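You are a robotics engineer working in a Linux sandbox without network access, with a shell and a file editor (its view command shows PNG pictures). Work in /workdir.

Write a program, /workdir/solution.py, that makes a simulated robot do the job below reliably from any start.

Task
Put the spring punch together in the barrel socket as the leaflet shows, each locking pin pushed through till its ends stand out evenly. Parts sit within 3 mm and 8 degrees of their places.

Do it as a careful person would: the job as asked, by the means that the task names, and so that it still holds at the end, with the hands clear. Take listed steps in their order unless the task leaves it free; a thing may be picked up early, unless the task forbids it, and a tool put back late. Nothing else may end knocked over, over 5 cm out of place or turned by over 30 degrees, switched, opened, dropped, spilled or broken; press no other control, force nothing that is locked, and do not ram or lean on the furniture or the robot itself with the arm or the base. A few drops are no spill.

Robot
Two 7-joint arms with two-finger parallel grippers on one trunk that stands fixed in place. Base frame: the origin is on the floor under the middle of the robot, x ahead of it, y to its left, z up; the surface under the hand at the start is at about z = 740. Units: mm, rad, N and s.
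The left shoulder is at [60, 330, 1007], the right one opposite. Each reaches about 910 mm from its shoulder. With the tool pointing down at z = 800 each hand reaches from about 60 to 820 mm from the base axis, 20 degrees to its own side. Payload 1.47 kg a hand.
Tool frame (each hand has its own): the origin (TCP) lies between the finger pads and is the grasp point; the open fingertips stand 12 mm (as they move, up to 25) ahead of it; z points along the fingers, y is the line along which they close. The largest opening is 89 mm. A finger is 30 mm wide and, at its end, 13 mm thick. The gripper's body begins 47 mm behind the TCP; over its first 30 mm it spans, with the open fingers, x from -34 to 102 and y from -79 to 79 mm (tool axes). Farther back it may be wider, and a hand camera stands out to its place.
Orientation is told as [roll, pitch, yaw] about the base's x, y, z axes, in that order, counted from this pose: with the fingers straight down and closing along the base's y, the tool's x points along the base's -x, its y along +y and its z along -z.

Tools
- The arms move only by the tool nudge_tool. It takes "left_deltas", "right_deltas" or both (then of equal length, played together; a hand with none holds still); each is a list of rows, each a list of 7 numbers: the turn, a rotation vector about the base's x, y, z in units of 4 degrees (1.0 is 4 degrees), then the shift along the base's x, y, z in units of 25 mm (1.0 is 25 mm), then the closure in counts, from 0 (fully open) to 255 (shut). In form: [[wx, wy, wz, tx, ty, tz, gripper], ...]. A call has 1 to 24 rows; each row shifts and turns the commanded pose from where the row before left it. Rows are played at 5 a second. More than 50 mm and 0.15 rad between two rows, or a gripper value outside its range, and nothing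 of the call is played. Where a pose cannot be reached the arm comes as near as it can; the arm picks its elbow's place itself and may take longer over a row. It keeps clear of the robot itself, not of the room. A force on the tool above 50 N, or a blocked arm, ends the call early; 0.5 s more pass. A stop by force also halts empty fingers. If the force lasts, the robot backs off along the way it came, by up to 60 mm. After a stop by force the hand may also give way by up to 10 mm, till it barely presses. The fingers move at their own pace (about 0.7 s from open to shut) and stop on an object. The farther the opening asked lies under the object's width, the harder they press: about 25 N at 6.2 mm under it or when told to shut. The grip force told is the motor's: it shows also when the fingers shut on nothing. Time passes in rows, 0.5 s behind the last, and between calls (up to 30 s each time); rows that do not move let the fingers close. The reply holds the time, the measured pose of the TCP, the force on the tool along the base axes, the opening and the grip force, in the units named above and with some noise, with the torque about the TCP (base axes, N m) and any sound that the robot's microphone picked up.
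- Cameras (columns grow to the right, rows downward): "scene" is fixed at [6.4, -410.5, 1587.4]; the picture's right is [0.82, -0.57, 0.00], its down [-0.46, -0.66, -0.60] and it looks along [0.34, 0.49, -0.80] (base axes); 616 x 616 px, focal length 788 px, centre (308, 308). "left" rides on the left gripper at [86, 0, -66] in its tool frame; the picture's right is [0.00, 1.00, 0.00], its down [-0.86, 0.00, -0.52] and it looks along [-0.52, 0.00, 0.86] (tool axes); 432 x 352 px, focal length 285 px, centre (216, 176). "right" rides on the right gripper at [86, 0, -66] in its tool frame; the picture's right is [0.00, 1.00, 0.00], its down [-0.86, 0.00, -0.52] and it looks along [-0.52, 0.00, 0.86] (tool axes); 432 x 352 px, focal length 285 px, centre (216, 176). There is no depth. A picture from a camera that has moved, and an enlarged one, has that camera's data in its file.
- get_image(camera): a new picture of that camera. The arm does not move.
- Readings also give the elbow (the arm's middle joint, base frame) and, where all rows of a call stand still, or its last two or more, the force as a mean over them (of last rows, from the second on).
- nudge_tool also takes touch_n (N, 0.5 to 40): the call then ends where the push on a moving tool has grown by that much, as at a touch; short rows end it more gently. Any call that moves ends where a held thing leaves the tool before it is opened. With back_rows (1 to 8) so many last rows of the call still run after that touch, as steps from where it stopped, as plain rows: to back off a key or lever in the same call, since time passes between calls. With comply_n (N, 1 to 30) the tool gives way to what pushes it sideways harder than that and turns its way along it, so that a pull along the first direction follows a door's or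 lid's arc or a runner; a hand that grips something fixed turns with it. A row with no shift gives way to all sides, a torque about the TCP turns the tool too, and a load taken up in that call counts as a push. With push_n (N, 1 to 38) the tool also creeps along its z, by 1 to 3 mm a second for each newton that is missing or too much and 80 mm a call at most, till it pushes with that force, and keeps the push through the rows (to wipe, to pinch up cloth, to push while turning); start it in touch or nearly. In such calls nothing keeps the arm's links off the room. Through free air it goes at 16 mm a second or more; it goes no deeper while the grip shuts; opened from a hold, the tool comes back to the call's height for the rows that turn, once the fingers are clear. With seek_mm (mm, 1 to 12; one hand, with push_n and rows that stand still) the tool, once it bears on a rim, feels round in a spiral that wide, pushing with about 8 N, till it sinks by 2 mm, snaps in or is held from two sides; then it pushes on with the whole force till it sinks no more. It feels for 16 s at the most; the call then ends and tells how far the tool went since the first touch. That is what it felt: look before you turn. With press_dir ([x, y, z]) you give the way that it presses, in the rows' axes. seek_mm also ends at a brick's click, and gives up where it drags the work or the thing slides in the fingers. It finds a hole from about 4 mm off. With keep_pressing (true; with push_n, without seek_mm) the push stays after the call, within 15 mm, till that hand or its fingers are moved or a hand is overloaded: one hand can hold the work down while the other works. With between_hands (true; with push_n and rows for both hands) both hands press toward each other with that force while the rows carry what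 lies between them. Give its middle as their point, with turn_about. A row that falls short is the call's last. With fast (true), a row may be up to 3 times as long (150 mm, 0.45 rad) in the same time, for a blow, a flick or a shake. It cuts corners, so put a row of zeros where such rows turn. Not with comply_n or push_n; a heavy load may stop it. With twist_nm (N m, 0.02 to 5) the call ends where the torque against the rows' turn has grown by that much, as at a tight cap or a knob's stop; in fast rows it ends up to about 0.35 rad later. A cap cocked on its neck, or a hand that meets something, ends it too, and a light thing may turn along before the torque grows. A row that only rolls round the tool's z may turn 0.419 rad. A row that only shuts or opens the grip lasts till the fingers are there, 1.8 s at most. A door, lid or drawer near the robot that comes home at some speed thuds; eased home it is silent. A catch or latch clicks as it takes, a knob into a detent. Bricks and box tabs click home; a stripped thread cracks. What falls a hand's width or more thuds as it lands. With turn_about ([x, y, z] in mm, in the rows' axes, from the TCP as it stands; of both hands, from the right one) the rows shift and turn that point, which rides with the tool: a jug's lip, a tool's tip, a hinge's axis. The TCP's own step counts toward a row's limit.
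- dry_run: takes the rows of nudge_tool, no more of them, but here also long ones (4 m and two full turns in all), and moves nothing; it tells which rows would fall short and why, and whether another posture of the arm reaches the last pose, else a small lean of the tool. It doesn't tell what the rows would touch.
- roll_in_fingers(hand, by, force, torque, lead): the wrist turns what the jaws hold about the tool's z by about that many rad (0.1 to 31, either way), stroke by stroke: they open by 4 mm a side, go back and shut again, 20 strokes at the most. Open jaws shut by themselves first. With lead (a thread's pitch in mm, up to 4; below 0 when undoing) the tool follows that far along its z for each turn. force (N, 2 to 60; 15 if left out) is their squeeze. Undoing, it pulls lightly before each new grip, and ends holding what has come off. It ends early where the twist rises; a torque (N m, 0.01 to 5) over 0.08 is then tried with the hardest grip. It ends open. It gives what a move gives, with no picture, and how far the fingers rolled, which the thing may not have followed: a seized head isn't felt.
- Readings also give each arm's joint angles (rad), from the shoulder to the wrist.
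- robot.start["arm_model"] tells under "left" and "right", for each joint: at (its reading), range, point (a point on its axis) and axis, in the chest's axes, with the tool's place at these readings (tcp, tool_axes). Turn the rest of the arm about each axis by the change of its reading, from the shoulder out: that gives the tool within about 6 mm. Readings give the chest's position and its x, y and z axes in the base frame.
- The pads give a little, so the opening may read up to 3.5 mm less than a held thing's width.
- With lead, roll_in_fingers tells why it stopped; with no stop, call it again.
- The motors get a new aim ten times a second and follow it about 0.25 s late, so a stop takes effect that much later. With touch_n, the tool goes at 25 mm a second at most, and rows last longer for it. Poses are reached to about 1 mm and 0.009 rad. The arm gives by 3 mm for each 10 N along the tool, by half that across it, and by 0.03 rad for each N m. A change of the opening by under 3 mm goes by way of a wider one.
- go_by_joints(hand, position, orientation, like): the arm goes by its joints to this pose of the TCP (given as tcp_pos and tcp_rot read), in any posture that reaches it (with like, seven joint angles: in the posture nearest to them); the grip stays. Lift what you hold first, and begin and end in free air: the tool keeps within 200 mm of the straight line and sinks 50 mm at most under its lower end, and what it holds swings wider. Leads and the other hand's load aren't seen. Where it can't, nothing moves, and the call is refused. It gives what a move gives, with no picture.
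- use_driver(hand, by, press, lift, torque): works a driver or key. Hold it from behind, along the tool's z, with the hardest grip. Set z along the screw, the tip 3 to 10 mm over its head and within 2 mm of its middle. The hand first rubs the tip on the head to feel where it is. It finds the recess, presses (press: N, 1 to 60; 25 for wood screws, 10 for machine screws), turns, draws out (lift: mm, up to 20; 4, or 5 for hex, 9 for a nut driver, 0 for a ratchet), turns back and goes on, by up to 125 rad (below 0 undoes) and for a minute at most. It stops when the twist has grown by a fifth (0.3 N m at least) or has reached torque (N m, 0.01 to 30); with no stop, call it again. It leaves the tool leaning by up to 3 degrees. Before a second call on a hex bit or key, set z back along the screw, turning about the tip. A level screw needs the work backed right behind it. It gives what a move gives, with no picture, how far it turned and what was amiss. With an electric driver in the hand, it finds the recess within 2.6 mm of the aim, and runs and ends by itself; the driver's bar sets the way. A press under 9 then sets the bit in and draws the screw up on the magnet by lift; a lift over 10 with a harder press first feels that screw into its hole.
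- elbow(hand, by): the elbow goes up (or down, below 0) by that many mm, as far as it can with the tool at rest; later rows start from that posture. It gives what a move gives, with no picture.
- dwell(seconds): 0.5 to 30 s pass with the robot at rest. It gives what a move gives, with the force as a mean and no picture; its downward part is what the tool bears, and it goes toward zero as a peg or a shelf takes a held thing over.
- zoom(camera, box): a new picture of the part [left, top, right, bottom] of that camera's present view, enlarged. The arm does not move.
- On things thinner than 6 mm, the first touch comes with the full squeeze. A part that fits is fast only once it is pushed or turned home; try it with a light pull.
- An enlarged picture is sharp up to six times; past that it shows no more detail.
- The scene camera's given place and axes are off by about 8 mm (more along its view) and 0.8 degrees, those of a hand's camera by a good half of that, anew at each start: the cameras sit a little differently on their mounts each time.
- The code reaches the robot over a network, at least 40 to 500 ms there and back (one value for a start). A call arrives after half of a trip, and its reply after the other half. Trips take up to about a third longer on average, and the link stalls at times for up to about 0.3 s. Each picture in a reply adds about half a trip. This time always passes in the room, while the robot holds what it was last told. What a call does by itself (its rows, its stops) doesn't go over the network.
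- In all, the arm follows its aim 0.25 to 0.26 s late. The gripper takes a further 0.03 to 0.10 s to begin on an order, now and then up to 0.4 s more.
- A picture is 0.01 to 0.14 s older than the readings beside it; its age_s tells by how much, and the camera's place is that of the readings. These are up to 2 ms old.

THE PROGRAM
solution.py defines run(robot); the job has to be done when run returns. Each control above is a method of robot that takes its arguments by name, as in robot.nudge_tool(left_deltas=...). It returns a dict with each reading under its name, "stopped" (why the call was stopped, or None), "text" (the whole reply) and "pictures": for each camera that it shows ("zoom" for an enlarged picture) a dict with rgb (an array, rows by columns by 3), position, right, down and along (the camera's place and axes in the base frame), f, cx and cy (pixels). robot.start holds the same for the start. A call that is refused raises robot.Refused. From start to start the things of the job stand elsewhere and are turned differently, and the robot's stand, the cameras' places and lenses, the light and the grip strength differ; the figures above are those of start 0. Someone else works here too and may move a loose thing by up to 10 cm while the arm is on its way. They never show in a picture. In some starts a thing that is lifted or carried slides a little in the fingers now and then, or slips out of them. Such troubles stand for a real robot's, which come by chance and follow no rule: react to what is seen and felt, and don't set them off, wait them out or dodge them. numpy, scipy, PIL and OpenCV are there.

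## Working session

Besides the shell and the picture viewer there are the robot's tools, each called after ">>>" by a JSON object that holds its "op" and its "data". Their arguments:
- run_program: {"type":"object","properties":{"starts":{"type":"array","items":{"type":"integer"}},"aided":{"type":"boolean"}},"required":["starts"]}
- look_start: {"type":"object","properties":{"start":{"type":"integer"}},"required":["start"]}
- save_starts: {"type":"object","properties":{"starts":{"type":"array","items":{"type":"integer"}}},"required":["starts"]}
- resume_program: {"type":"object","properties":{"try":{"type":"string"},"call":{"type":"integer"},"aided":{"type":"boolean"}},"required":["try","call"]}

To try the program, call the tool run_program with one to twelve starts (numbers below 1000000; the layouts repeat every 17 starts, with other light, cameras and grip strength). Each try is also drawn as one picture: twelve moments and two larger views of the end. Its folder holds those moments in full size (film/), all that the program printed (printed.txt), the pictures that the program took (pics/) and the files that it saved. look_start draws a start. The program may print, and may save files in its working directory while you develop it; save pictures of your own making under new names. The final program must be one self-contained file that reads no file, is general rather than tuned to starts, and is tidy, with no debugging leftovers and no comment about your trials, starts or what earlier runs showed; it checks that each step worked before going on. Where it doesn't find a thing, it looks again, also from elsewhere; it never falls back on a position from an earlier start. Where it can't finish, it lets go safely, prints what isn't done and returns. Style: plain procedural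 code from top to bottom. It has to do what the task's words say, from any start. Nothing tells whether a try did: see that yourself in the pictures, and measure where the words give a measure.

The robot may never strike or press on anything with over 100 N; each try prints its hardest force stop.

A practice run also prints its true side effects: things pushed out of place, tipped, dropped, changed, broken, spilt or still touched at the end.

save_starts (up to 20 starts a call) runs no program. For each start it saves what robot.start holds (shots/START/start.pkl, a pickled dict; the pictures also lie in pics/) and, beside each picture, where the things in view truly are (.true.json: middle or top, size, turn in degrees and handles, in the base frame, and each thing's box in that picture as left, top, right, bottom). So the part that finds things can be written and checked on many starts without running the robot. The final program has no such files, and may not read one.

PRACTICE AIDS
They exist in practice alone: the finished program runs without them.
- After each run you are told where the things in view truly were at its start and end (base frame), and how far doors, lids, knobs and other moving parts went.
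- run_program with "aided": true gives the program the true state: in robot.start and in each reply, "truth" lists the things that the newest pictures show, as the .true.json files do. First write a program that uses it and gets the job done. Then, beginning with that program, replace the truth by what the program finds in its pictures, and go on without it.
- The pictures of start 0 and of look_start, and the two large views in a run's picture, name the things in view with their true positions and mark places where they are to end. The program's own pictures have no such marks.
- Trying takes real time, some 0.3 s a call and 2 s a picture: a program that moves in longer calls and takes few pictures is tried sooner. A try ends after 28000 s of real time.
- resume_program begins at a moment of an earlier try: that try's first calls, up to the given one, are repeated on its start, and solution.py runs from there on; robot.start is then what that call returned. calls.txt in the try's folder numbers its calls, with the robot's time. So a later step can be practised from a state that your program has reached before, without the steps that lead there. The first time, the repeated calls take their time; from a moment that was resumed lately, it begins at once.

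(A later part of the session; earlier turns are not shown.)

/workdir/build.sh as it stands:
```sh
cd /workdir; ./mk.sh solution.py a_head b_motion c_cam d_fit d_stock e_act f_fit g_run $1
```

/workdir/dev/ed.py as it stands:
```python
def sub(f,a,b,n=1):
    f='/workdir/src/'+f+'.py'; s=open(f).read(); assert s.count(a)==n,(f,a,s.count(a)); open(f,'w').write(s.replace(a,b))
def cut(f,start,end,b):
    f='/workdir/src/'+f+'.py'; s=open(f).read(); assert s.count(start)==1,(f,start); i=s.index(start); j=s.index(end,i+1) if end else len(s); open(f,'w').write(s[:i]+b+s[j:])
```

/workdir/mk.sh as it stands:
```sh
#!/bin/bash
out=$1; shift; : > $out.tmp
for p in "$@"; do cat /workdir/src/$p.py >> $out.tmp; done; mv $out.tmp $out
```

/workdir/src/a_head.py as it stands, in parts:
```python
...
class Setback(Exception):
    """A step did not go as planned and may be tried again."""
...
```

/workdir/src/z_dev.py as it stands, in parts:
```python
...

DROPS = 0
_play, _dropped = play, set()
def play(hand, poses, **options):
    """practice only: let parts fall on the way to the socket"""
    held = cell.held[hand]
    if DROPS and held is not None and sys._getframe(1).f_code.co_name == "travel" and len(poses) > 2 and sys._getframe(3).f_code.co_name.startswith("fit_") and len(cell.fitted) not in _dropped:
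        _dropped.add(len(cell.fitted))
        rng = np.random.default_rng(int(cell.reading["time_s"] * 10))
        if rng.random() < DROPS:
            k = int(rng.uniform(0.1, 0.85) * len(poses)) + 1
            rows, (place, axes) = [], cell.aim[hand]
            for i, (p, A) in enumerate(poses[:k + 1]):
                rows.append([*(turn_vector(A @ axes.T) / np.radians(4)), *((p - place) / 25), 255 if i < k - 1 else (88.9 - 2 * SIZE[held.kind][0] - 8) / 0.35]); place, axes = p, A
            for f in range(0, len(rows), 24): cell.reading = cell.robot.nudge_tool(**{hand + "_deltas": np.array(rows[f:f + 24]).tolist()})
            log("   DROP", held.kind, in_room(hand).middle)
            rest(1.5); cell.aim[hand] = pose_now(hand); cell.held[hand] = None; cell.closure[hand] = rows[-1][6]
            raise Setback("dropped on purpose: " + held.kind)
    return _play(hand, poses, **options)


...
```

View /workdir/pics/lying.png

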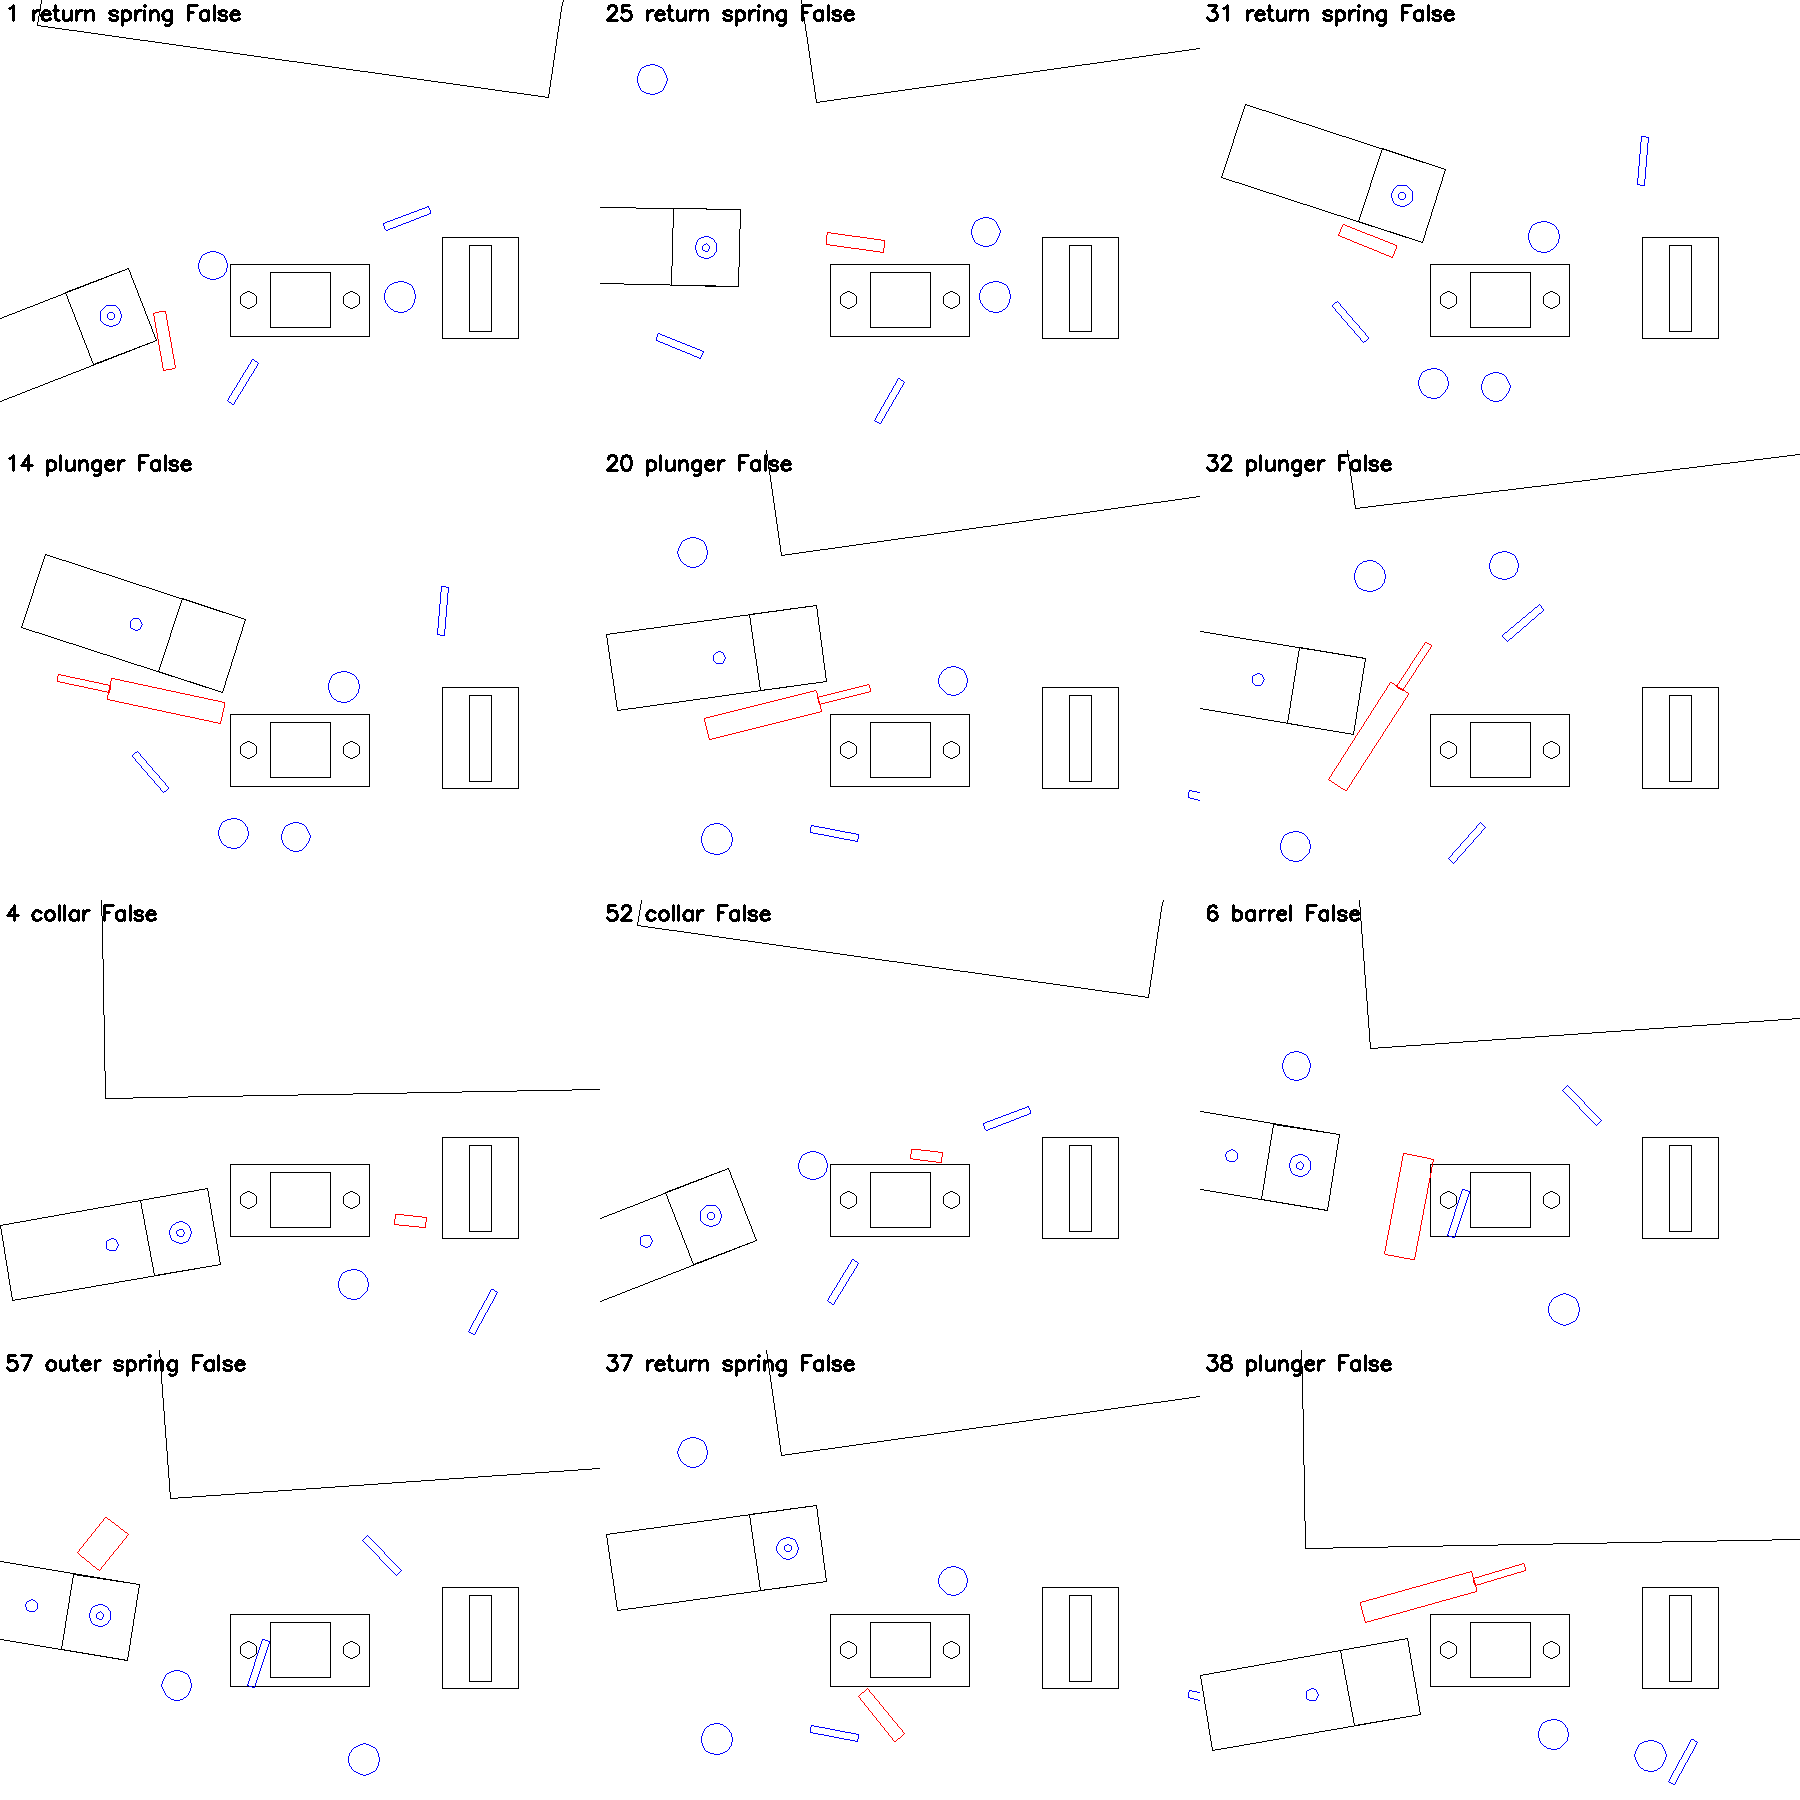

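```bash
cd /workdir && grep -h -B2 -i "slipped\|leaves\|left the" runs/0{1,2}*/log.txt | cut -c1-220 | head -120
```

```text
[331 t549 v63]    picked left pin [27.5  0.  21.6] [57.3  0.   0.1] yaw 158 w 6.1
[381 t629 v65]   in place True pin at [317.6 -11.7 822. ] err [0.6 0.3 0. ] tilt 90/56 yaw err 0.8 0.71 [0.58] off axis [-0.  -1.4  0. ]
[383 t632 v65]    STOP stopped in row 14 (left hand): the held thing left the tool; the commanded pose is now the measured one
[383 t636 v65] SETBACK stopped in row 14 (left hand): the held thing left the tool; the commanded pose is now the measured one | play < travel < go_before < even_out < do_step
--
[828 t1162 v133] == check_lower_pin  cpu 72
[836 t1177 v135]   in place True pin at [567.5  38.1 822. ] err [ 0.5 -0.9  0. ] tilt 90/56 yaw err -0.7 0.63 [0.46] off axis [-0.  -1.5  0. ]
[838 t1179 v135]    STOP stopped in row 16 (right hand): the held thing left the tool; the commanded pose is now the measured one
[838 t1179 v135]    NOTE heard: thud, thud
[838 t1183 v135] SETBACK stopped in row 16 (right hand): the held thing left the tool; the commanded pose is now the measured one | play < travel < go_before < even_out < check_lower_pin
--
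[160 t261 v38]    last look right pin at [306.3  25.8 751. ] err [0.3 0.8 0. ] tilt 90/56 yaw err 1.1 0.48
[166 t269 v38]     touch short by [-0.3 -0.7 -1.8] [-0.1, 0.2, 0.2] None
[168 t271 v38] SETBACK the pin slipped out of the fingers | play < slide < pick_up < move_aside < make_room
[170 t273 v38]    STOP stopped in row 1 (right hand): the held thing left the tool; the commanded pose is now the measured one
--
[465 t832 v74]    last look right collar at [294.7 222.3 744. ] err [0.7 0.3 0. ] tilt 0/0 0.95
[472 t844 v74]    picked right collar [ 0.2  0.  20.2] [ -0.2   0.  -57.3] yaw -90 w 26.1
[473 t844 v74]    STOP stopped in row 13 (right hand): the held thing left the tool; the commanded pose is now the measured one
[473 t844 v74]    NOTE heard: thud
[473 t848 v74] SETBACK the collar slipped out of the fingers | play < travel < go_before < fit_upright < do_step
--
[539 t968 v92]    examine collar at [307.8  31.1 744. ] err [0.8 0.1 0. ] tilt 0/0 0.96
[549 t987 v93]    last look left collar at [307.9  30.5 744. ] err [ 0.9 -0.5  0. ] tilt 0/0 0.96
[554 t996 v93] SETBACK the collar slipped out of the fingers | play < slide < pick_up < take < fit_upright < do_step
[556 t998 v93]    STOP stopped in row 1 (left hand): the held thing left the tool; the commanded pose is now the measured one
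--
[197 t322 v49]    sag -1.0 barrel at [497.5  96.4 801.5] err [ 0.5  0.4 -0.5] tilt 0/0 bore err -2.2
[197 t322 v49]    picked left barrel [ 0.2  0.  32.9] [ -0.1   0.  -57.3] yaw -150 w 24.8
[198 t322 v49]    STOP stopped in row 7 (left hand): the held thing left the tool; the commanded pose is now the measured one
[198 t324 v49] SETBACK the barrel slipped out of the fingers | play < travel < go_before < fit_upright < do_step
```

```bash
cd /workdir && ls runs | tail -60 | tr '\n' ' '; du -sh runs; df -h /workdir | tail -1; grep -il "slipped\|slid" runs/*/printed.txt runs/*/log.txt
```

```text
007_start0 008_start0 009_start0 010_start0 011_start0 012_start0 013_start0 013_start1 013_start5 014_start0 015_start2 016_start0 017_start0 017_start1 017_start2 017_start3 017_start5 017_start6 018_start106 018_start108 018_start109 018_start110 018_start111 018_start112 018_start113 018_start114 018_start115 018_start116 018_start117 018_start118 019_start109 019_start5 020_start119 020_start121 020_start125 020_start133 021_start137 021_start139 021_start140 021_start141 021_start143 021_start144 021_start145 021_start146 021_start147 021_start148 021_start149 021_start151 022_start152 022_start153 022_start154 022_start155 022_start156 022_start158 022_start159 022_start160 022_start163 022_start164 022_start167 022_start168 2.3G	runs
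/dev/vda        252G  3.9G   78G   5% /
runs/002_start1/printed.txt
runs/017_start2/printed.txt
runs/017_start3/printed.txt
runs/018_start106/printed.txt
runs/018_start108/printed.txt
runs/018_start109/printed.txt
runs/018_start110/printed.txt
runs/018_start111/printed.txt
runs/018_start112/printed.txt
runs/018_start115/printed.txt
runs/018_start116/printed.txt
runs/018_start117/printed.txt
runs/018_start118/printed.txt
runs/022_start159/printed.txt
runs/022_start164/printed.txt
runs/022_start167/printed.txt
runs/022_start159/log.txt
runs/022_start164/log.txt
runs/022_start167/log.txt
```

```bash
cd /workdir && for f in runs/017*/printed.txt runs/018*/printed.txt; do echo "## $f"; grep -i "slipped\|slid\|left the tool" $f | cut -c1-200 | head -5; done; for s in 159 164 167; do echo "#### $s"; grep -v "touch\|stock\|calibrate" runs/022_start$s/log.txt | cut -c1-200 | grep -A14 "slipped" | head -50; done
```

```text
## runs/017_start0/printed.txt
## runs/017_start1/printed.txt
   STOP 421 stopped in row 10 (right hand): the held thing left the tool; the commanded pose is now the measured one
SETBACK stopped in row 10 (right hand): the held thing left the tool; the commanded pose is now the measured one call 421
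## runs/017_start2/printed.txt
   STOP 107 stopped in row 8 (left hand): the held thing left the tool; the commanded pose is now the measured one
SETBACK stopped in row 8 (left hand): the held thing left the tool; the commanded pose is now the measured one call 107
   SLID [-1.3 -0.6 -0.7]
## runs/017_start3/printed.txt
   SLID [-1.2  0.4 -1. ]
   SLID [-1.   0.8  1.1]
## runs/017_start5/printed.txt
## runs/017_start6/printed.txt
   STOP 134 stopped in row 1 (left hand): the held thing left the tool; the commanded pose is now the measured one
<run_path>.Setback: stopped in row 1 (left hand): the held thing left the tool; the commanded pose is now the measured one
## runs/018_start106/printed.txt
   SLID [-1.4  0.  -0.8]
## runs/018_start108/printed.txt
   SLID [-0.1 -0.6 21.2]
   STOP 240 stopped in row 7 (left hand): the held thing left the tool; the commanded pose is now the measured one
SETBACK stopped in row 7 (left hand): the held thing left the tool; the commanded pose is now the measured one call 240
   STOP 331 stopped in row 8 (left hand): the held thing left the tool; the commanded pose is now the measured one
SETBACK stopped in row 8 (left hand): the held thing left the tool; the commanded pose is now the measured one call 331
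## runs/018_start109/printed.txt
   SLID [ 1.5 -0.3 -0.1]
   SLID [-1.4 -0.6 -0.2]
## runs/018_start110/printed.txt
   SLID [ 1.6 -0.2 -0.5]
## runs/018_start111/printed.txt
   SLID [1.3 0.9 0.4]
   SLID [-0.3  1.5 -0.3]
   SLID [ 1.   0.4 -1.2]
## runs/018_start112/printed.txt
   SLID [-3.1  6.4 22.4]
   STOP 110 stopped in row 3 (right hand): the held thing left the tool; the commanded pose is now the measured one
SETBACK stopped in row 3 (right hand): the held thing left the tool; the commanded pose is now the measured one call 110
   SLID [-0.9  1.6  0.2]
   STOP 368 stopped in row 15 (right hand): the held thing left the tool; the commanded pose is now the measured one
## runs/018_start113/printed.txt
## runs/018_start114/printed.txt
## runs/018_start115/printed.txt
   SLID [-1.7  0.4  0.4]
## runs/018_start116/printed.txt
   SLID [ 0.7 -1.5 -0.1]
   SLID [-1.6  0.4  1.7]
   SLID [-0.4  1.4 -0.4]
   SLID [-2.  -0.4 -0.7]
## runs/018_start117/printed.txt
   SLID [ 1.2  0.9 -1.3]
   SLID [ 0.1 -0.2 -1.6]
   SLID [-1.  -1.1  0.4]
   SLID [-0.1  1.3 -0.8]
## runs/018_start118/printed.txt
   SLID [-0.5  1.5  0.6]
   SLID [ 0.   2.4 -0.2]
#### 159
[168 t271 v38] SETBACK the pin slipped out of the fingers | play < slide < pick_up < move_aside < make_room
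[170 t273 v38]    STOP stopped in row 1 (right hand): the held thing left the tool; the commanded pose is now the measured one
[174 t283 v38] == make_room again cpu 39
[224 t364 v53]    examine pin at [303.9  26.2 751. ] err [-0.1  0.2  0. ] tilt 90/56 yaw err 0.6 0.58
[224 t364 v53]    examine pin at [303.9  26.2 751. ] err [-0.1  0.2  0. ] tilt 90/56 yaw err 0.6 0.58
[234 t381 v54]    last look left pin at [304.2  25.  751. ] err [ 0.2 -1.   0. ] tilt 90/56 yaw err 0.8 0.53
[242 t392 v54]    picked left pin [28.2  0.  22.5] [57.3  0.   0.2] yaw 161 w 5.9
[250 t405 v54]    set down pin [396.4  79.9 743. ]
[250 t405 v54] == do_step barrel  cpu 57
[260 t419 v57]    examine barrel at [518.3 199.5 782.5] err [-0.7 -0.5  0.5] tilt 0/0 bore err -0.7 0.9
[269 t433 v58]    last look left barrel at [518.  199.  782.5] err [-1.  -1.   0.5] tilt 0/0 bore err -0.7 0.8
[278 t444 v59]    sag -1.0 barrel at [518.  198.9 782.5] err [-1.  -0.1 -0.5] tilt 0/0 bore err -0.7
[281 t447 v60]    sag -1.0 barrel at [518.4 199.5 802.8] err [-0.6  0.5 -0.2] tilt 0/0 bore err -0.6
[281 t447 v60]    picked left barrel [ 1.   0.  31.3] [  0.2   0.  -57.3] yaw -165 w 25.0
[289 t459 v61]    sag -1.0 barrel at [317.1 -10.6 837.4] err [0.1 0.4 0.4] tilt 0/0 bore err -0.1
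#### 164
[473 t848 v74] SETBACK the collar slipped out of the fingers | play < travel < go_before < fit_upright < do_step
[476 t855 v74] == do_step collar again cpu 44
[487 t874 v77]   in place False collar at [ 317.2 -110.4  877. ] err [  10.2 -141.4  133. ] tilt 0/0 0.0 [0.0] off axis [0. 0. 0.]
[539 t968 v92]    examine collar at [307.8  31.1 744. ] err [0.8 0.1 0. ] tilt 0/0 0.96
[549 t987 v93]    last look left collar at [307.9  30.5 744. ] err [ 0.9 -0.5  0. ] tilt 0/0 0.96
[554 t996 v93] SETBACK the collar slipped out of the fingers | play < slide < pick_up < take < fit_upright < do_step
[556 t998 v93]    STOP stopped in row 1 (left hand): the held thing left the tool; the commanded pose is now the measured one
[560 t1008 v93] == do_step collar again cpu 53
[570 t1025 v96]   in place False collar at [ 317.2 -110.4  877. ] err [   8.2 -140.4  133. ] tilt 0/0 0.0 [0.0] off axis [0. 0. 0.]
[623 t1125 v111]    examine collar at [309.2  30.6 744. ] err [0.2 0.6 0. ] tilt 0/0 0.96
[633 t1144 v112]    last_look FAILED collar at [309.2  30.6 744. ] err [ 12.2 -76.4   0. ] tilt 0/0 [0.96] 0.0
[633 t1144 v112] SETBACK the collar is no longer where it was | last_look < pick_up < take < fit_upright < do_step
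[636 t1152 v112] == do_step collar again cpu 65
[646 t1169 v115]   in place False collar at [ 317.2 -110.4  877. ] err [  20.2 -217.4  133. ] tilt 0/0 0.0 [0.0] off axis [0. 0. 0.]
[698 t1263 v130]    examine collar at [298.  106.4 744. ] err [ 1.  -0.6  0. ] tilt 0/0 0.95
[708 t1282 v131]    last look left collar at [297.5 106.2 744. ] err [ 0.5 -0.8  0. ] tilt 0/0 0.96
[715 t1293 v131]    picked left collar [-0.4  0.  21. ] [ -0.2   0.  -57.3] yaw 90 w 25.6
[729 t1317 v131]    lower_in True [ 316.9 -110.3  902. ] [ 316.4 -110.4  876.5]
[741 t1338 v134]   in place True collar at [ 317.2 -110.4  877. ] err [1.2 0.6 0. ] tilt 0/0 0.61 [0.61] off axis [0. 0. 0.]
[741 t1338 v134] == do_step pin  cpu 77
#### 167
[198 t324 v49] SETBACK the barrel slipped out of the fingers | play < travel < go_before < fit_upright < do_step
[201 t332 v49] == do_step barrel again cpu 41
[213 t356 v52]   in place False barrel at [567.1  39.8 792.5] err [ 70.1 -57.2  10.5] tilt 0/0 0.0 [0.0] off axis [0. 0. 0.]
[263 t451 v67]    examine FAILED barrel at [496.3  98.  782.5] err [-0.7  1.   0.5] tilt 0/0 [0.03] 0.01
[263 t451 v67] SETBACK the barrel's cross hole is not to be seen | examine < take < fit_upright < do_step
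[266 t458 v67] == do_step barrel again cpu 61
[277 t482 v70]   in place False barrel at [567.1  39.8 792.5] err [ 70.1 -57.2  10.5] tilt 0/0 0.0 [0.0] off axis [0. 0. 0.]
[327 t580 v85]    examine FAILED barrel at [496.3  97.6 782.5] err [-0.7  0.6  0.5] tilt 0/0 [0.02] 0.01
[327 t580 v85] SETBACK the barrel's cross hole is not to be seen | examine < take < fit_upright < do_step
[330 t587 v85] == do_step barrel again cpu 82
[341 t609 v88]   in place False barrel at [567.1  39.8 792.5] err [ 70.1 -57.2  10.5] tilt 0/0 0.0 [0.0] off axis [0. 0. 0.]
[391 t704 v103]    examine FAILED barrel at [496.1  97.4 782.5] err [-0.9  0.4  0.5] tilt 0/0 [0.03] 0.01
[391 t704 v103] SETBACK the barrel's cross hole is not to be seen | examine < take < fit_upright < do_step
[394 t711 v103] == do_step barrel again cpu 99
[405 t735 v106]   in place False barrel at [567.1  39.8 792.5] err [ 70.1 -57.2  10.5] tilt 0/0 0.0 [0.0] off axis [0. 0. 0.]
```

```bash
cd /workdir && ./py - <<'E'
from ed import *
sub('z_dev','DROPS = 0\n','DROPS = {"barrel": .4, "return spring": 1, "plunger": 1, "pin": .1, "outer spring": .7, "collar": .4}\n')
sub('z_dev','if rng.random() < DROPS:','if rng.random() < DROPS[held.kind]:')
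sub('z_dev','k = int(rng.uniform(0.1, 0.85) * len(poses)) + 1','k = int(rng.uniform(0.0, 0.65) * len(poses)) + 1')
sub('z_dev','''            raise Setback("dropped on purpose: " + held.kind)''','''            raise Setback("dropped on purpose: " + held.kind)''')
E
./build.sh z_dev && ./py dev/fake.py 0 2 | tail
```

```text
#### layout 0
The punch is assembled.
  cpu 6 t 714 {'calls': 427, 'pics': 80, 'nolook': 0}
#### layout 2
  set down barrel [140.  120.   12.5]
  set down barrel [140.  120.   42.5]
  set down collar [110.  90.   4.]
The punch is assembled.
  cpu 9 t 879 {'calls': 516, 'pics': 92, 'nolook': 0}
```

>>> {"op": "run_program", "data": {"starts": [170,171,173,174,175,176,177,178,179,180,182,184], "aided": true}}

```text
start 170: the program ran to its end; ended at 936 s after 586 calls; force stops 0; side effects: none; picture: runs/023_start170/film.png
truly, at the start (base frame, mm): drilled barrel middle [449.0, 73.0, 782.0], turned -78.0 degrees; return spring middle [374.0, 162.0, 768.0], turned -88.0 degrees; pointed plunger middle [375.0, 104.0, 816.0], turned -88.0 degrees; locking pin middle [241.0, -180.0, 743.0], turned -90.0 degrees; outer spring middle [423.0, -129.0, 759.0], turned 65.0 degrees; brass collar middle [254.0, 58.0, 744.0], turned -128.0 degrees; locking pin middle [238.0, -117.0, 743.0], turned 158.0 degrees; plunger stand middle [374.0, 164.0, 765.0], turned -88.0 degrees; pin rest middle [327.0, -160.0, 752.0], turned -90.0 degrees; leaflet middle [653.0, -10.0, 873.0], turned -99.0 degrees
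truly, at the end (base frame, mm): drilled barrel middle [317.0, -10.0, 792.0], turned -90.0 degrees; return spring middle [324.0, 160.0, 754.0], turned -95.0 degrees; pointed plunger middle [374.0, 104.0, 816.0], turned -87.0 degrees; outer spring middle [423.0, -129.0, 759.0], turned 65.0 degrees; brass collar middle [254.0, 58.0, 744.0], turned -128.0 degrees; scrap tray middle [442.0, -550.0, 754.0], turned -90.0 degrees; leaflet middle [641.0, -750.0, 873.0], turned -90.0 degrees
Setback: dropped on purpose: return spring
Setback: the return spring is not where it seemed to be
Setback: the return spring is not where it seemed to be
Setback: the return spring is not where it seemed to be
Setback: the return spring is not where it seemed to be
Setback: stopped in row 5 (left hand): the arm was blocked; the commanded pose is now the measured one
Setback: the return spring is not where it seemed to be
Setback: the return spring is not where it seemed to be
Not done: fit the return spring (step 2); fit the plunger (step 3); fit the pin (step 4); fit the outer spring (step 5); fit the collar (step 6); fit the pin (step 7); check the lower pin

start 171: the program ran to its end; ended at 1221 s after 689 calls; force stops 0; side effects: none; picture: runs/023_start171/film.png
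truly, at the start (base frame, mm): drilled barrel middle [412.0, 240.0, 782.0], turned -179.0 degrees; return spring middle [283.0, 102.0, 768.0], turned -69.0 degrees; pointed plunger middle [304.0, 48.0, 816.0], turned -69.0 degrees; locking pin middle [385.0, -199.0, 743.0], turned 111.0 degrees; outer spring middle [346.0, -37.0, 759.0], turned 70.0 degrees; brass collar middle [320.0, -193.0, 744.0], turned 68.0 degrees; locking pin middle [249.0, -62.0, 743.0], turned -32.0 degrees; leaflet middle [615.0, -118.0, 873.0], turned -98.0 degrees; pin rest middle [327.0, -260.0, 752.0], turned -90.0 degrees; plunger stand middle [282.0, 104.0, 765.0], turned -69.0 degrees
truly, at the end (base frame, mm): drilled barrel middle [317.0, -110.0, 792.0], turned 89.0 degrees; return spring middle [298.0, 0.0, 764.0], turned -35.0 degrees; pointed plunger middle [304.0, 49.0, 816.0], turned -69.0 degrees; locking pin middle [385.0, -199.0, 743.0], turned 111.0 degrees; outer spring middle [346.0, -37.0, 759.0], turned 70.0 degrees; brass collar middle [320.0, -193.0, 744.0], turned 68.0 degrees; locking pin middle [428.0, 10.0, 743.0], turned -45.0 degrees; scrap tray middle [442.0, -650.0, 754.0], turned -90.0 degrees
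Setback: dropped on purpose: return spring
Setback: the fingers came down on something at the return spring
Setback: the fingers came down on something at the return spring
Setback: the return spring is no longer where it was
Setback: the return spring is no longer where it was
Setback: stopped in row 5 (left hand): the arm was blocked; the commanded pose is now the measured one
Setback: the return spring is no longer where it was
Setback: the return spring is no longer where it was
Not done: fit the return spring (step 2); fit the plunger (step 3); fit the pin (step 4); fit the outer spring (step 5); fit the collar (step 6); fit the pin (step 7); check the lower pin

start 173: the program ran to its end; ended at 1935 s after 1230 calls; force stops 0; side effects: none; picture: runs/023_start173/film.png
truly, at the start (base frame, mm): drilled barrel middle [482.0, 63.0, 782.0], turned -71.0 degrees; return spring middle [394.0, 41.0, 768.0], turned -82.0 degrees; pointed plunger middle [402.0, -16.0, 816.0], turned -82.0 degrees; locking pin middle [277.0, -370.0, 743.0], turned 80.0 degrees; outer spring middle [375.0, -154.0, 759.0], turned -125.0 degrees; brass collar middle [243.0, 43.0, 744.0], turned 90.0 degrees; locking pin middle [248.0, -55.0, 743.0], turned -101.0 degrees; leaflet middle [608.0, -210.0, 873.0], turned -82.0 degrees; pin rest middle [327.0, -260.0, 752.0], turned -90.0 degrees; plunger stand middle [394.0, 43.0, 765.0], turned -82.0 degrees
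truly, at the end (base frame, mm): drilled barrel middle [317.0, -110.0, 792.0], turned -91.0 degrees; pointed plunger middle [316.0, -110.0, 828.0], turned 88.0 degrees; locking pin middle [277.0, -370.0, 743.0], turned 80.0 degrees; outer spring middle [196.0, -199.0, 752.0], turned 177.0 degrees; brass collar middle [243.0, 43.0, 744.0], turned 90.0 degrees; locking pin middle [317.0, -109.0, 822.0], turned -91.0 degrees; scrap tray middle [442.0, -650.0, 754.0], turned -90.0 degrees
Setback: dropped on purpose: return spring
Setback: dropped on purpose: plunger
Setback: the outer spring is not where it seemed to be
Setback: the outer spring is not to be seen
Setback: the outer spring is not to be seen
Setback: the outer spring is not where it seemed to be
Setback: the outer spring is not to be seen
Setback: stopped in row 5 (left hand): the arm was blocked (upper arm on something outside); the commanded pose is now the measured one
Setback: the outer spring is not to be seen
Setback: the outer spring is not where it seemed to be
Not done: fit the outer spring (step 5); fit the collar (step 6); fit the pin (step 7); check the lower pin

start 174: the program ran to its end; ended at 925 s after 558 calls; force stops 0; side effects: none; picture: runs/023_start174/film.png
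truly, at the start (base frame, mm): drilled barrel middle [247.0, -54.0, 782.0], turned -76.0 degrees; return spring middle [280.0, 147.0, 768.0], turned -80.0 degrees; pointed plunger middle [290.0, 90.0, 816.0], turned -80.0 degrees; locking pin middle [280.0, -280.0, 743.0], turned -154.0 degrees; outer spring middle [461.0, 262.0, 759.0], turned 112.0 degrees; brass collar middle [229.0, -135.0, 744.0], turned 99.0 degrees; locking pin middle [224.0, -162.0, 743.0], turned 151.0 degrees; leaflet middle [506.0, -61.0, 873.0], turned -89.0 degrees; pin rest middle [327.0, -160.0, 752.0], turned -90.0 degrees; plunger stand middle [280.0, 149.0, 765.0], turned -80.0 degrees
truly, at the end (base frame, mm): drilled barrel middle [317.0, -10.0, 792.0], turned 90.0 degrees; return spring middle [390.0, 105.0, 745.0], turned -148.0 degrees; pointed plunger middle [290.0, 90.0, 816.0], turned -80.0 degrees; locking pin middle [280.0, -280.0, 743.0], turned -154.0 degrees; outer spring middle [461.0, 262.0, 759.0], turned 112.0 degrees; scrap tray middle [442.0, -550.0, 754.0], turned -90.0 degrees; leaflet middle [641.0, -750.0, 873.0], turned -90.0 degrees
Setback: dropped on purpose: return spring
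Setback: the return spring is not where it seemed to be
Setback: the return spring is not where it seemed to be
Setback: the return spring is not where it seemed to be
Setback: the return spring is not where it seemed to be
Setback: stopped in row 5 (left hand): the arm was blocked; the commanded pose is now the measured one
Setback: the return spring is not where it seemed to be
Setback: the return spring is not where it seemed to be
Not done: fit the return spring (step 2); fit the plunger (step 3); fit the pin (step 4); fit the outer spring (step 5); fit the collar (step 6); fit the pin (step 7); check the lower pin

start 175: the program ran to its end; ended at 1577 s after 1127 calls; force stops 0; side effects: none; picture: runs/023_start175/film.png
truly, at the start (base frame, mm): drilled barrel middle [271.0, 49.0, 782.0], turned 78.0 degrees; return spring middle [429.0, 77.0, 768.0], turned -110.0 degrees; pointed plunger middle [409.0, 22.0, 816.0], turned -110.0 degrees; locking pin middle [260.0, -370.0, 743.0], turned 33.0 degrees; outer spring middle [315.0, 20.0, 759.0], turned -83.0 degrees; brass collar middle [295.0, -28.0, 744.0], turned -14.0 degrees; locking pin middle [250.0, -91.0, 743.0], turned -34.0 degrees; plunger stand middle [430.0, 79.0, 765.0], turned -110.0 degrees; pin rest middle [327.0, -260.0, 752.0], turned -90.0 degrees; leaflet middle [654.0, -77.0, 873.0], turned -103.0 degrees
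truly, at the end (base frame, mm): drilled barrel middle [317.0, -110.0, 792.0], turned 91.0 degrees; pointed plunger middle [317.0, -110.0, 828.0], turned -90.0 degrees; locking pin middle [317.0, -110.0, 885.0], turned 90.0 degrees; outer spring middle [317.0, -110.0, 854.0], turned -148.0 degrees; brass collar middle [317.0, -110.0, 877.0], turned -29.0 degrees; locking pin middle [317.0, -108.0, 822.0], turned -90.0 degrees; scrap tray middle [442.0, -650.0, 754.0], turned -90.0 degrees
Setback: the pin is not where it seemed to be
Setback: dropped on purpose: return spring
Setback: the return spring is not where it seemed to be
Setback: the return spring is not where it seemed to be
Setback: dropped on purpose: plunger
Setback: dropped on purpose: outer spring
The punch is assembled.

start 176: the program ran to its end; ended at 2023 s after 1022 calls; force stops 0; side effects: none; picture: runs/023_start176/film.png
truly, at the start (base frame, mm): drilled barrel middle [288.0, 93.0, 782.0], turned 26.0 degrees; return spring middle [354.0, 214.0, 768.0], turned -99.0 degrees; pointed plunger middle [346.0, 157.0, 816.0], turned -99.0 degrees; locking pin middle [306.0, 25.0, 751.0], turned -19.0 degrees; outer spring middle [429.0, 160.0, 759.0], turned -172.0 degrees; brass collar middle [226.0, -63.0, 744.0], turned -71.0 degrees; locking pin middle [396.0, -78.0, 743.0], turned 44.0 degrees; leaflet middle [558.0, -109.0, 873.0], turned -86.0 degrees; plunger stand middle [354.0, 216.0, 765.0], turned -99.0 degrees; pin rest middle [327.0, -160.0, 752.0], turned -90.0 degrees
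truly, at the end (base frame, mm): locking pin middle [396.0, 80.0, 743.0], turned 45.0 degrees; outer spring middle [429.0, 160.0, 759.0], turned -172.0 degrees; brass collar middle [226.0, -63.0, 744.0], turned -71.0 degrees; scrap tray middle [442.0, -550.0, 754.0], turned -90.0 degrees; leaflet middle [641.0, -750.0, 873.0], turned -90.0 degrees
Setback: dropped on purpose: return spring
Setback: dropped on purpose: plunger
Setback: the plunger is not to be seen
Setback: the plunger is not to be seen
Setback: the plunger is not to be seen
Setback: the plunger is not to be seen
Setback: stopped in row 5 (left hand): the arm was blocked (upper arm on something outside); the commanded pose is now the measured one
Setback: the plunger is not to be seen
Setback: the plunger is not where it seemed to be
Not done: fit the plunger (step 3); fit the pin (step 4); fit the outer spring (step 5); fit the collar (step 6); fit the pin (step 7); check the lower pin

start 177: the program ran to its end; ended at 1260 s after 753 calls; force stops 0; side effects: none; picture: runs/023_start177/film.png
truly, at the start (base frame, mm): drilled barrel middle [226.0, 98.0, 782.0], turned -25.0 degrees; return spring middle [366.0, 164.0, 768.0], turned -76.0 degrees; pointed plunger middle [380.0, 108.0, 816.0], turned -76.0 degrees; locking pin middle [393.0, -68.0, 743.0], turned -170.0 degrees; outer spring middle [237.0, -114.0, 759.0], turned -57.0 degrees; brass collar middle [452.0, 174.0, 744.0], turned 122.0 degrees; locking pin middle [389.0, 43.0, 743.0], turned -20.0 degrees; plunger stand middle [365.0, 166.0, 765.0], turned -76.0 degrees; leaflet middle [564.0, -175.0, 873.0], turned -93.0 degrees; pin rest middle [327.0, -210.0, 752.0], turned -90.0 degrees
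truly, at the end (base frame, mm): drilled barrel middle [317.0, -60.0, 792.0], turned -93.0 degrees; return spring middle [303.0, 126.0, 745.0], turned -128.0 degrees; pointed plunger middle [380.0, 108.0, 816.0], turned -76.0 degrees; locking pin middle [518.0, 121.0, 743.0], turned -135.0 degrees; outer spring middle [237.0, -114.0, 759.0], turned -57.0 degrees; brass collar middle [452.0, 174.0, 744.0], turned 122.0 degrees; locking pin middle [389.0, 43.0, 743.0], turned -20.0 degrees; scrap tray middle [442.0, -600.0, 754.0], turned -90.0 degrees
Setback: dropped on purpose: barrel
Setback: dropped on purpose: return spring
Setback: the return spring is not where it seemed to be
Setback: the return spring is not where it seemed to be
Setback: the return spring is not where it seemed to be
Setback: the return spring is not where it seemed to be
Setback: the return spring is not where it seemed to be
Setback: the return spring is not where it seemed to be
Setback: the return spring is not where it seemed to be
Not done: fit the return spring (step 2); fit the plunger (step 3); fit the pin (step 4); fit the outer spring (step 5); fit the collar (step 6); fit the pin (step 7); check the lower pin

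start 178: the program ran to its end; ended at 1835 s after 1242 calls; force stops 0; side effects: none; picture: runs/023_start178/film.png
truly, at the start (base frame, mm): drilled barrel middle [501.0, 97.0, 782.0], turned -69.0 degrees; return spring middle [362.0, 110.0, 768.0], turned -91.0 degrees; pointed plunger middle [361.0, 52.0, 816.0], turned -91.0 degrees; locking pin middle [279.0, 74.0, 743.0], turned -112.0 degrees; outer spring middle [374.0, -181.0, 759.0], turned 3.0 degrees; brass collar middle [320.0, -189.0, 744.0], turned -18.0 degrees; locking pin middle [233.0, -101.0, 743.0], turned -30.0 degrees; leaflet middle [611.0, -239.0, 873.0], turned -82.0 degrees; plunger stand middle [362.0, 112.0, 765.0], turned -91.0 degrees; pin rest middle [327.0, -260.0, 752.0], turned -90.0 degrees
truly, at the end (base frame, mm): drilled barrel middle [317.0, -110.0, 792.0], turned -90.0 degrees; pointed plunger middle [317.0, -110.0, 828.0], turned 91.0 degrees; locking pin middle [317.0, -109.0, 822.0], turned -90.0 degrees; outer spring middle [317.0, -110.0, 854.0], turned 3.0 degrees; brass collar middle [317.0, -110.0, 877.0], turned 12.0 degrees; locking pin middle [317.0, -108.0, 885.0], turned -90.0 degrees; scrap tray middle [442.0, -650.0, 754.0], turned -90.0 degrees
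Setback: dropped on purpose: return spring
Setback: the return spring is not where it seemed to be
Setback: the return spring is not where it seemed to be
Setback: the return spring is not where it seemed to be
Setback: dropped on purpose: plunger
Setback: the plunger is not where it seemed to be
Setback: the fingers came down on something at the pin
Setback: dropped on purpose: collar
Setback: the right hand cannot get to its goal
The punch is assembled.

start 179: the program ran to its end; ended at 2707 s after 1787 calls; force stops 0; side effects: sp pin1 on the floor; picture: runs/023_start179/film.png
truly, at the start (base frame, mm): drilled barrel middle [267.0, 147.0, 782.0], turned 180.0 degrees; return spring middle [342.0, 40.0, 768.0], turned -91.0 degrees; pointed plunger middle [341.0, -18.0, 816.0], turned -91.0 degrees; locking pin middle [411.0, -304.0, 743.0], turned 141.0 degrees; outer spring middle [450.0, 36.0, 759.0], turned 124.0 degrees; brass collar middle [255.0, -8.0, 744.0], turned 26.0 degrees; locking pin middle [222.0, -155.0, 743.0], turned 140.0 degrees; leaflet middle [615.0, -23.0, 873.0], turned -91.0 degrees; pin rest middle [327.0, -260.0, 752.0], turned -90.0 degrees; plunger stand middle [342.0, 42.0, 765.0], turned -91.0 degrees
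truly, at the end (base frame, mm): drilled barrel middle [317.0, -110.0, 792.0], turned 91.0 degrees; pointed plunger middle [317.0, -110.0, 828.0], turned -90.0 degrees; locking pin middle [317.0, -110.0, 822.0], turned 90.0 degrees; outer spring middle [317.0, -110.0, 854.0], turned 125.0 degrees; brass collar middle [317.0, -110.0, 877.0], turned 25.0 degrees; scrap tray middle [442.0, -650.0, 754.0], turned -90.0 degrees
Setback: dropped on purpose: return spring
Setback: the return spring is not where it seemed to be
Setback: no way to take the return spring
Setback: dropped on purpose: plunger
Setback: the plunger slipped out of the fingers
Setback: dropped on purpose: pin
Setback: the pin is not where it seemed to be
Setback: stopped in row 5 (left hand): the arm was blocked; the commanded pose is now the measured one
Setback: stopped in row 5 (left hand): the arm was blocked; the commanded pose is now the measured one
Setback: the pin is not to be seen
Setback: the pin is not to be seen
Setback: stopped in row 5 (left hand): the arm was blocked; the commanded pose is now the measured one
Setback: stopped in row 5 (left hand): the arm was blocked; the commanded pose is now the measured one
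Setback: the pin is not to be seen
Setback: stopped in row 5 (left hand): the arm was blocked; the commanded pose is now the measured one
Setback: the pin is not to be seen
Setback: the pin is not to be seen
Not done: fit the pin (step 7); check the lower pin

start 180: the program ran to its end; ended at 1089 s after 562 calls; force stops 0; side effects: none; picture: runs/023_start180/film.png
truly, at the start (base frame, mm): drilled barrel middle [385.0, -91.0, 782.0], turned 10.0 degrees; return spring middle [377.0, 70.0, 768.0], turned -90.0 degrees; pointed plunger middle [377.0, 12.0, 816.0], turned -90.0 degrees; locking pin middle [259.0, 49.0, 743.0], turned 6.0 degrees; outer spring middle [245.0, 110.0, 759.0], turned -22.0 degrees; brass collar middle [415.0, -176.0, 744.0], turned 78.0 degrees; locking pin middle [266.0, 3.0, 743.0], turned -57.0 degrees; leaflet middle [593.0, -208.0, 873.0], turned -93.0 degrees; pin rest middle [327.0, -260.0, 752.0], turned -90.0 degrees; plunger stand middle [377.0, 72.0, 765.0], turned -90.0 degrees
truly, at the end (base frame, mm): drilled barrel middle [317.0, -110.0, 792.0], turned 89.0 degrees; return spring middle [392.0, 68.0, 761.0], turned -90.0 degrees; pointed plunger middle [377.0, 12.0, 816.0], turned -90.0 degrees; locking pin middle [259.0, 49.0, 743.0], turned 6.0 degrees; outer spring middle [245.0, 110.0, 759.0], turned -22.0 degrees; brass collar middle [415.0, -176.0, 744.0], turned 78.0 degrees; locking pin middle [266.0, 3.0, 743.0], turned -57.0 degrees; scrap tray middle [442.0, -650.0, 754.0], turned -90.0 degrees
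Setback: dropped on purpose: return spring
Setback: no way to take the return spring
Setback: no way to take the return spring
Setback: the return spring is not where it seemed to be
Setback: no way to take the return spring
Setback: stopped in row 5 (left hand): the arm was blocked; the commanded pose is now the measured one
Setback: no way to take the return spring
Setback: no way to take the return spring
Not done: fit the return spring (step 2); fit the plunger (step 3); fit the pin (step 4); fit the outer spring (step 5); fit the collar (step 6); fit the pin (step 7); check the lower pin

start 182: the program ran to its end; ended at 1110 s after 686 calls; force stops 0; side effects: none; picture: runs/023_start182/film.png
truly, at the start (base frame, mm): drilled barrel middle [447.0, -49.0, 782.0], turned 171.0 degrees; return spring middle [390.0, 124.0, 768.0], turned -119.0 degrees; pointed plunger middle [361.0, 73.0, 816.0], turned -119.0 degrees; locking pin middle [425.0, -245.0, 743.0], turned -1.0 degrees; outer spring middle [244.0, 130.0, 759.0], turned 151.0 degrees; brass collar middle [427.0, -161.0, 744.0], turned -44.0 degrees; locking pin middle [260.0, -74.0, 743.0], turned -115.0 degrees; leaflet middle [589.0, 86.0, 873.0], turned -87.0 degrees; plunger stand middle [391.0, 126.0, 765.0], turned -119.0 degrees; pin rest middle [327.0, -160.0, 752.0], turned -90.0 degrees
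truly, at the end (base frame, mm): drilled barrel middle [317.0, -10.0, 792.0], turned 90.0 degrees; return spring middle [350.0, 51.0, 814.0], turned -120.0 degrees; pointed plunger middle [361.0, 73.0, 816.0], turned -119.0 degrees; locking pin middle [425.0, -245.0, 743.0], turned -1.0 degrees; outer spring middle [244.0, 130.0, 759.0], turned 151.0 degrees; brass collar middle [427.0, -161.0, 744.0], turned -44.0 degrees; scrap tray middle [442.0, -550.0, 754.0], turned -90.0 degrees; leaflet middle [641.0, -750.0, 873.0], turned -90.0 degrees
Setback: the pin is not where it seemed to be
Setback: dropped on purpose: return spring
Setback: the return spring is not where it seemed to be
Setback: the return spring is not where it seemed to be
Setback: the return spring is no longer where it was
Setback: the return spring is not where it seemed to be
Setback: the return spring is no longer where it was
Setback: the return spring is not where it seemed to be
Setback: the return spring is not where it seemed to be
Not done: fit the return spring (step 2); fit the plunger (step 3); fit the pin (step 4); fit the outer spring (step 5); fit the collar (step 6); fit the pin (step 7); check the lower pin

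start 184: the program ran to its end; ended at 2478 s after 1382 calls; force stops 0; side effects: sp outer on the floor; picture: runs/023_start184/film.png
truly, at the start (base frame, mm): drilled barrel middle [498.0, 96.0, 782.0], turned 28.0 degrees; return spring middle [672.0, 177.0, 768.0], turned -108.0 degrees; pointed plunger middle [654.0, 122.0, 816.0], turned -108.0 degrees; locking pin middle [549.0, 165.0, 743.0], turned -139.0 degrees; outer spring middle [495.0, 44.0, 759.0], turned -85.0 degrees; brass collar middle [620.0, 4.0, 744.0], turned 35.0 degrees; locking pin middle [683.0, -79.0, 743.0], turned -5.0 degrees; pin rest middle [577.0, -110.0, 752.0], turned -90.0 degrees; plunger stand middle [673.0, 179.0, 765.0], turned -108.0 degrees
truly, at the end (base frame, mm): drilled barrel middle [567.0, 40.0, 792.0], turned 90.0 degrees; pointed plunger middle [567.0, 40.0, 828.0], turned -90.0 degrees; locking pin middle [567.0, 39.0, 822.0], turned -91.0 degrees; brass collar middle [676.0, -20.0, 744.0], turned 35.0 degrees; locking pin middle [683.0, -79.0, 743.0], turned -5.0 degrees
Setback: dropped on purpose: return spring
Setback: dropped on purpose: plunger
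Setback: dropped on purpose: outer spring
Setback: the outer spring is not to be seen
Setback: the outer spring is not to be seen
Setback: the outer spring is not to be seen
Setback: the outer spring is not where it seemed to be
Setback: the outer spring is not to be seen
Setback: the outer spring is not to be seen
Setback: the outer spring is not where it seemed to be
Not done: fit the outer spring (step 5); fit the collar (step 6); fit the pin (step 7); check the lower pin
```

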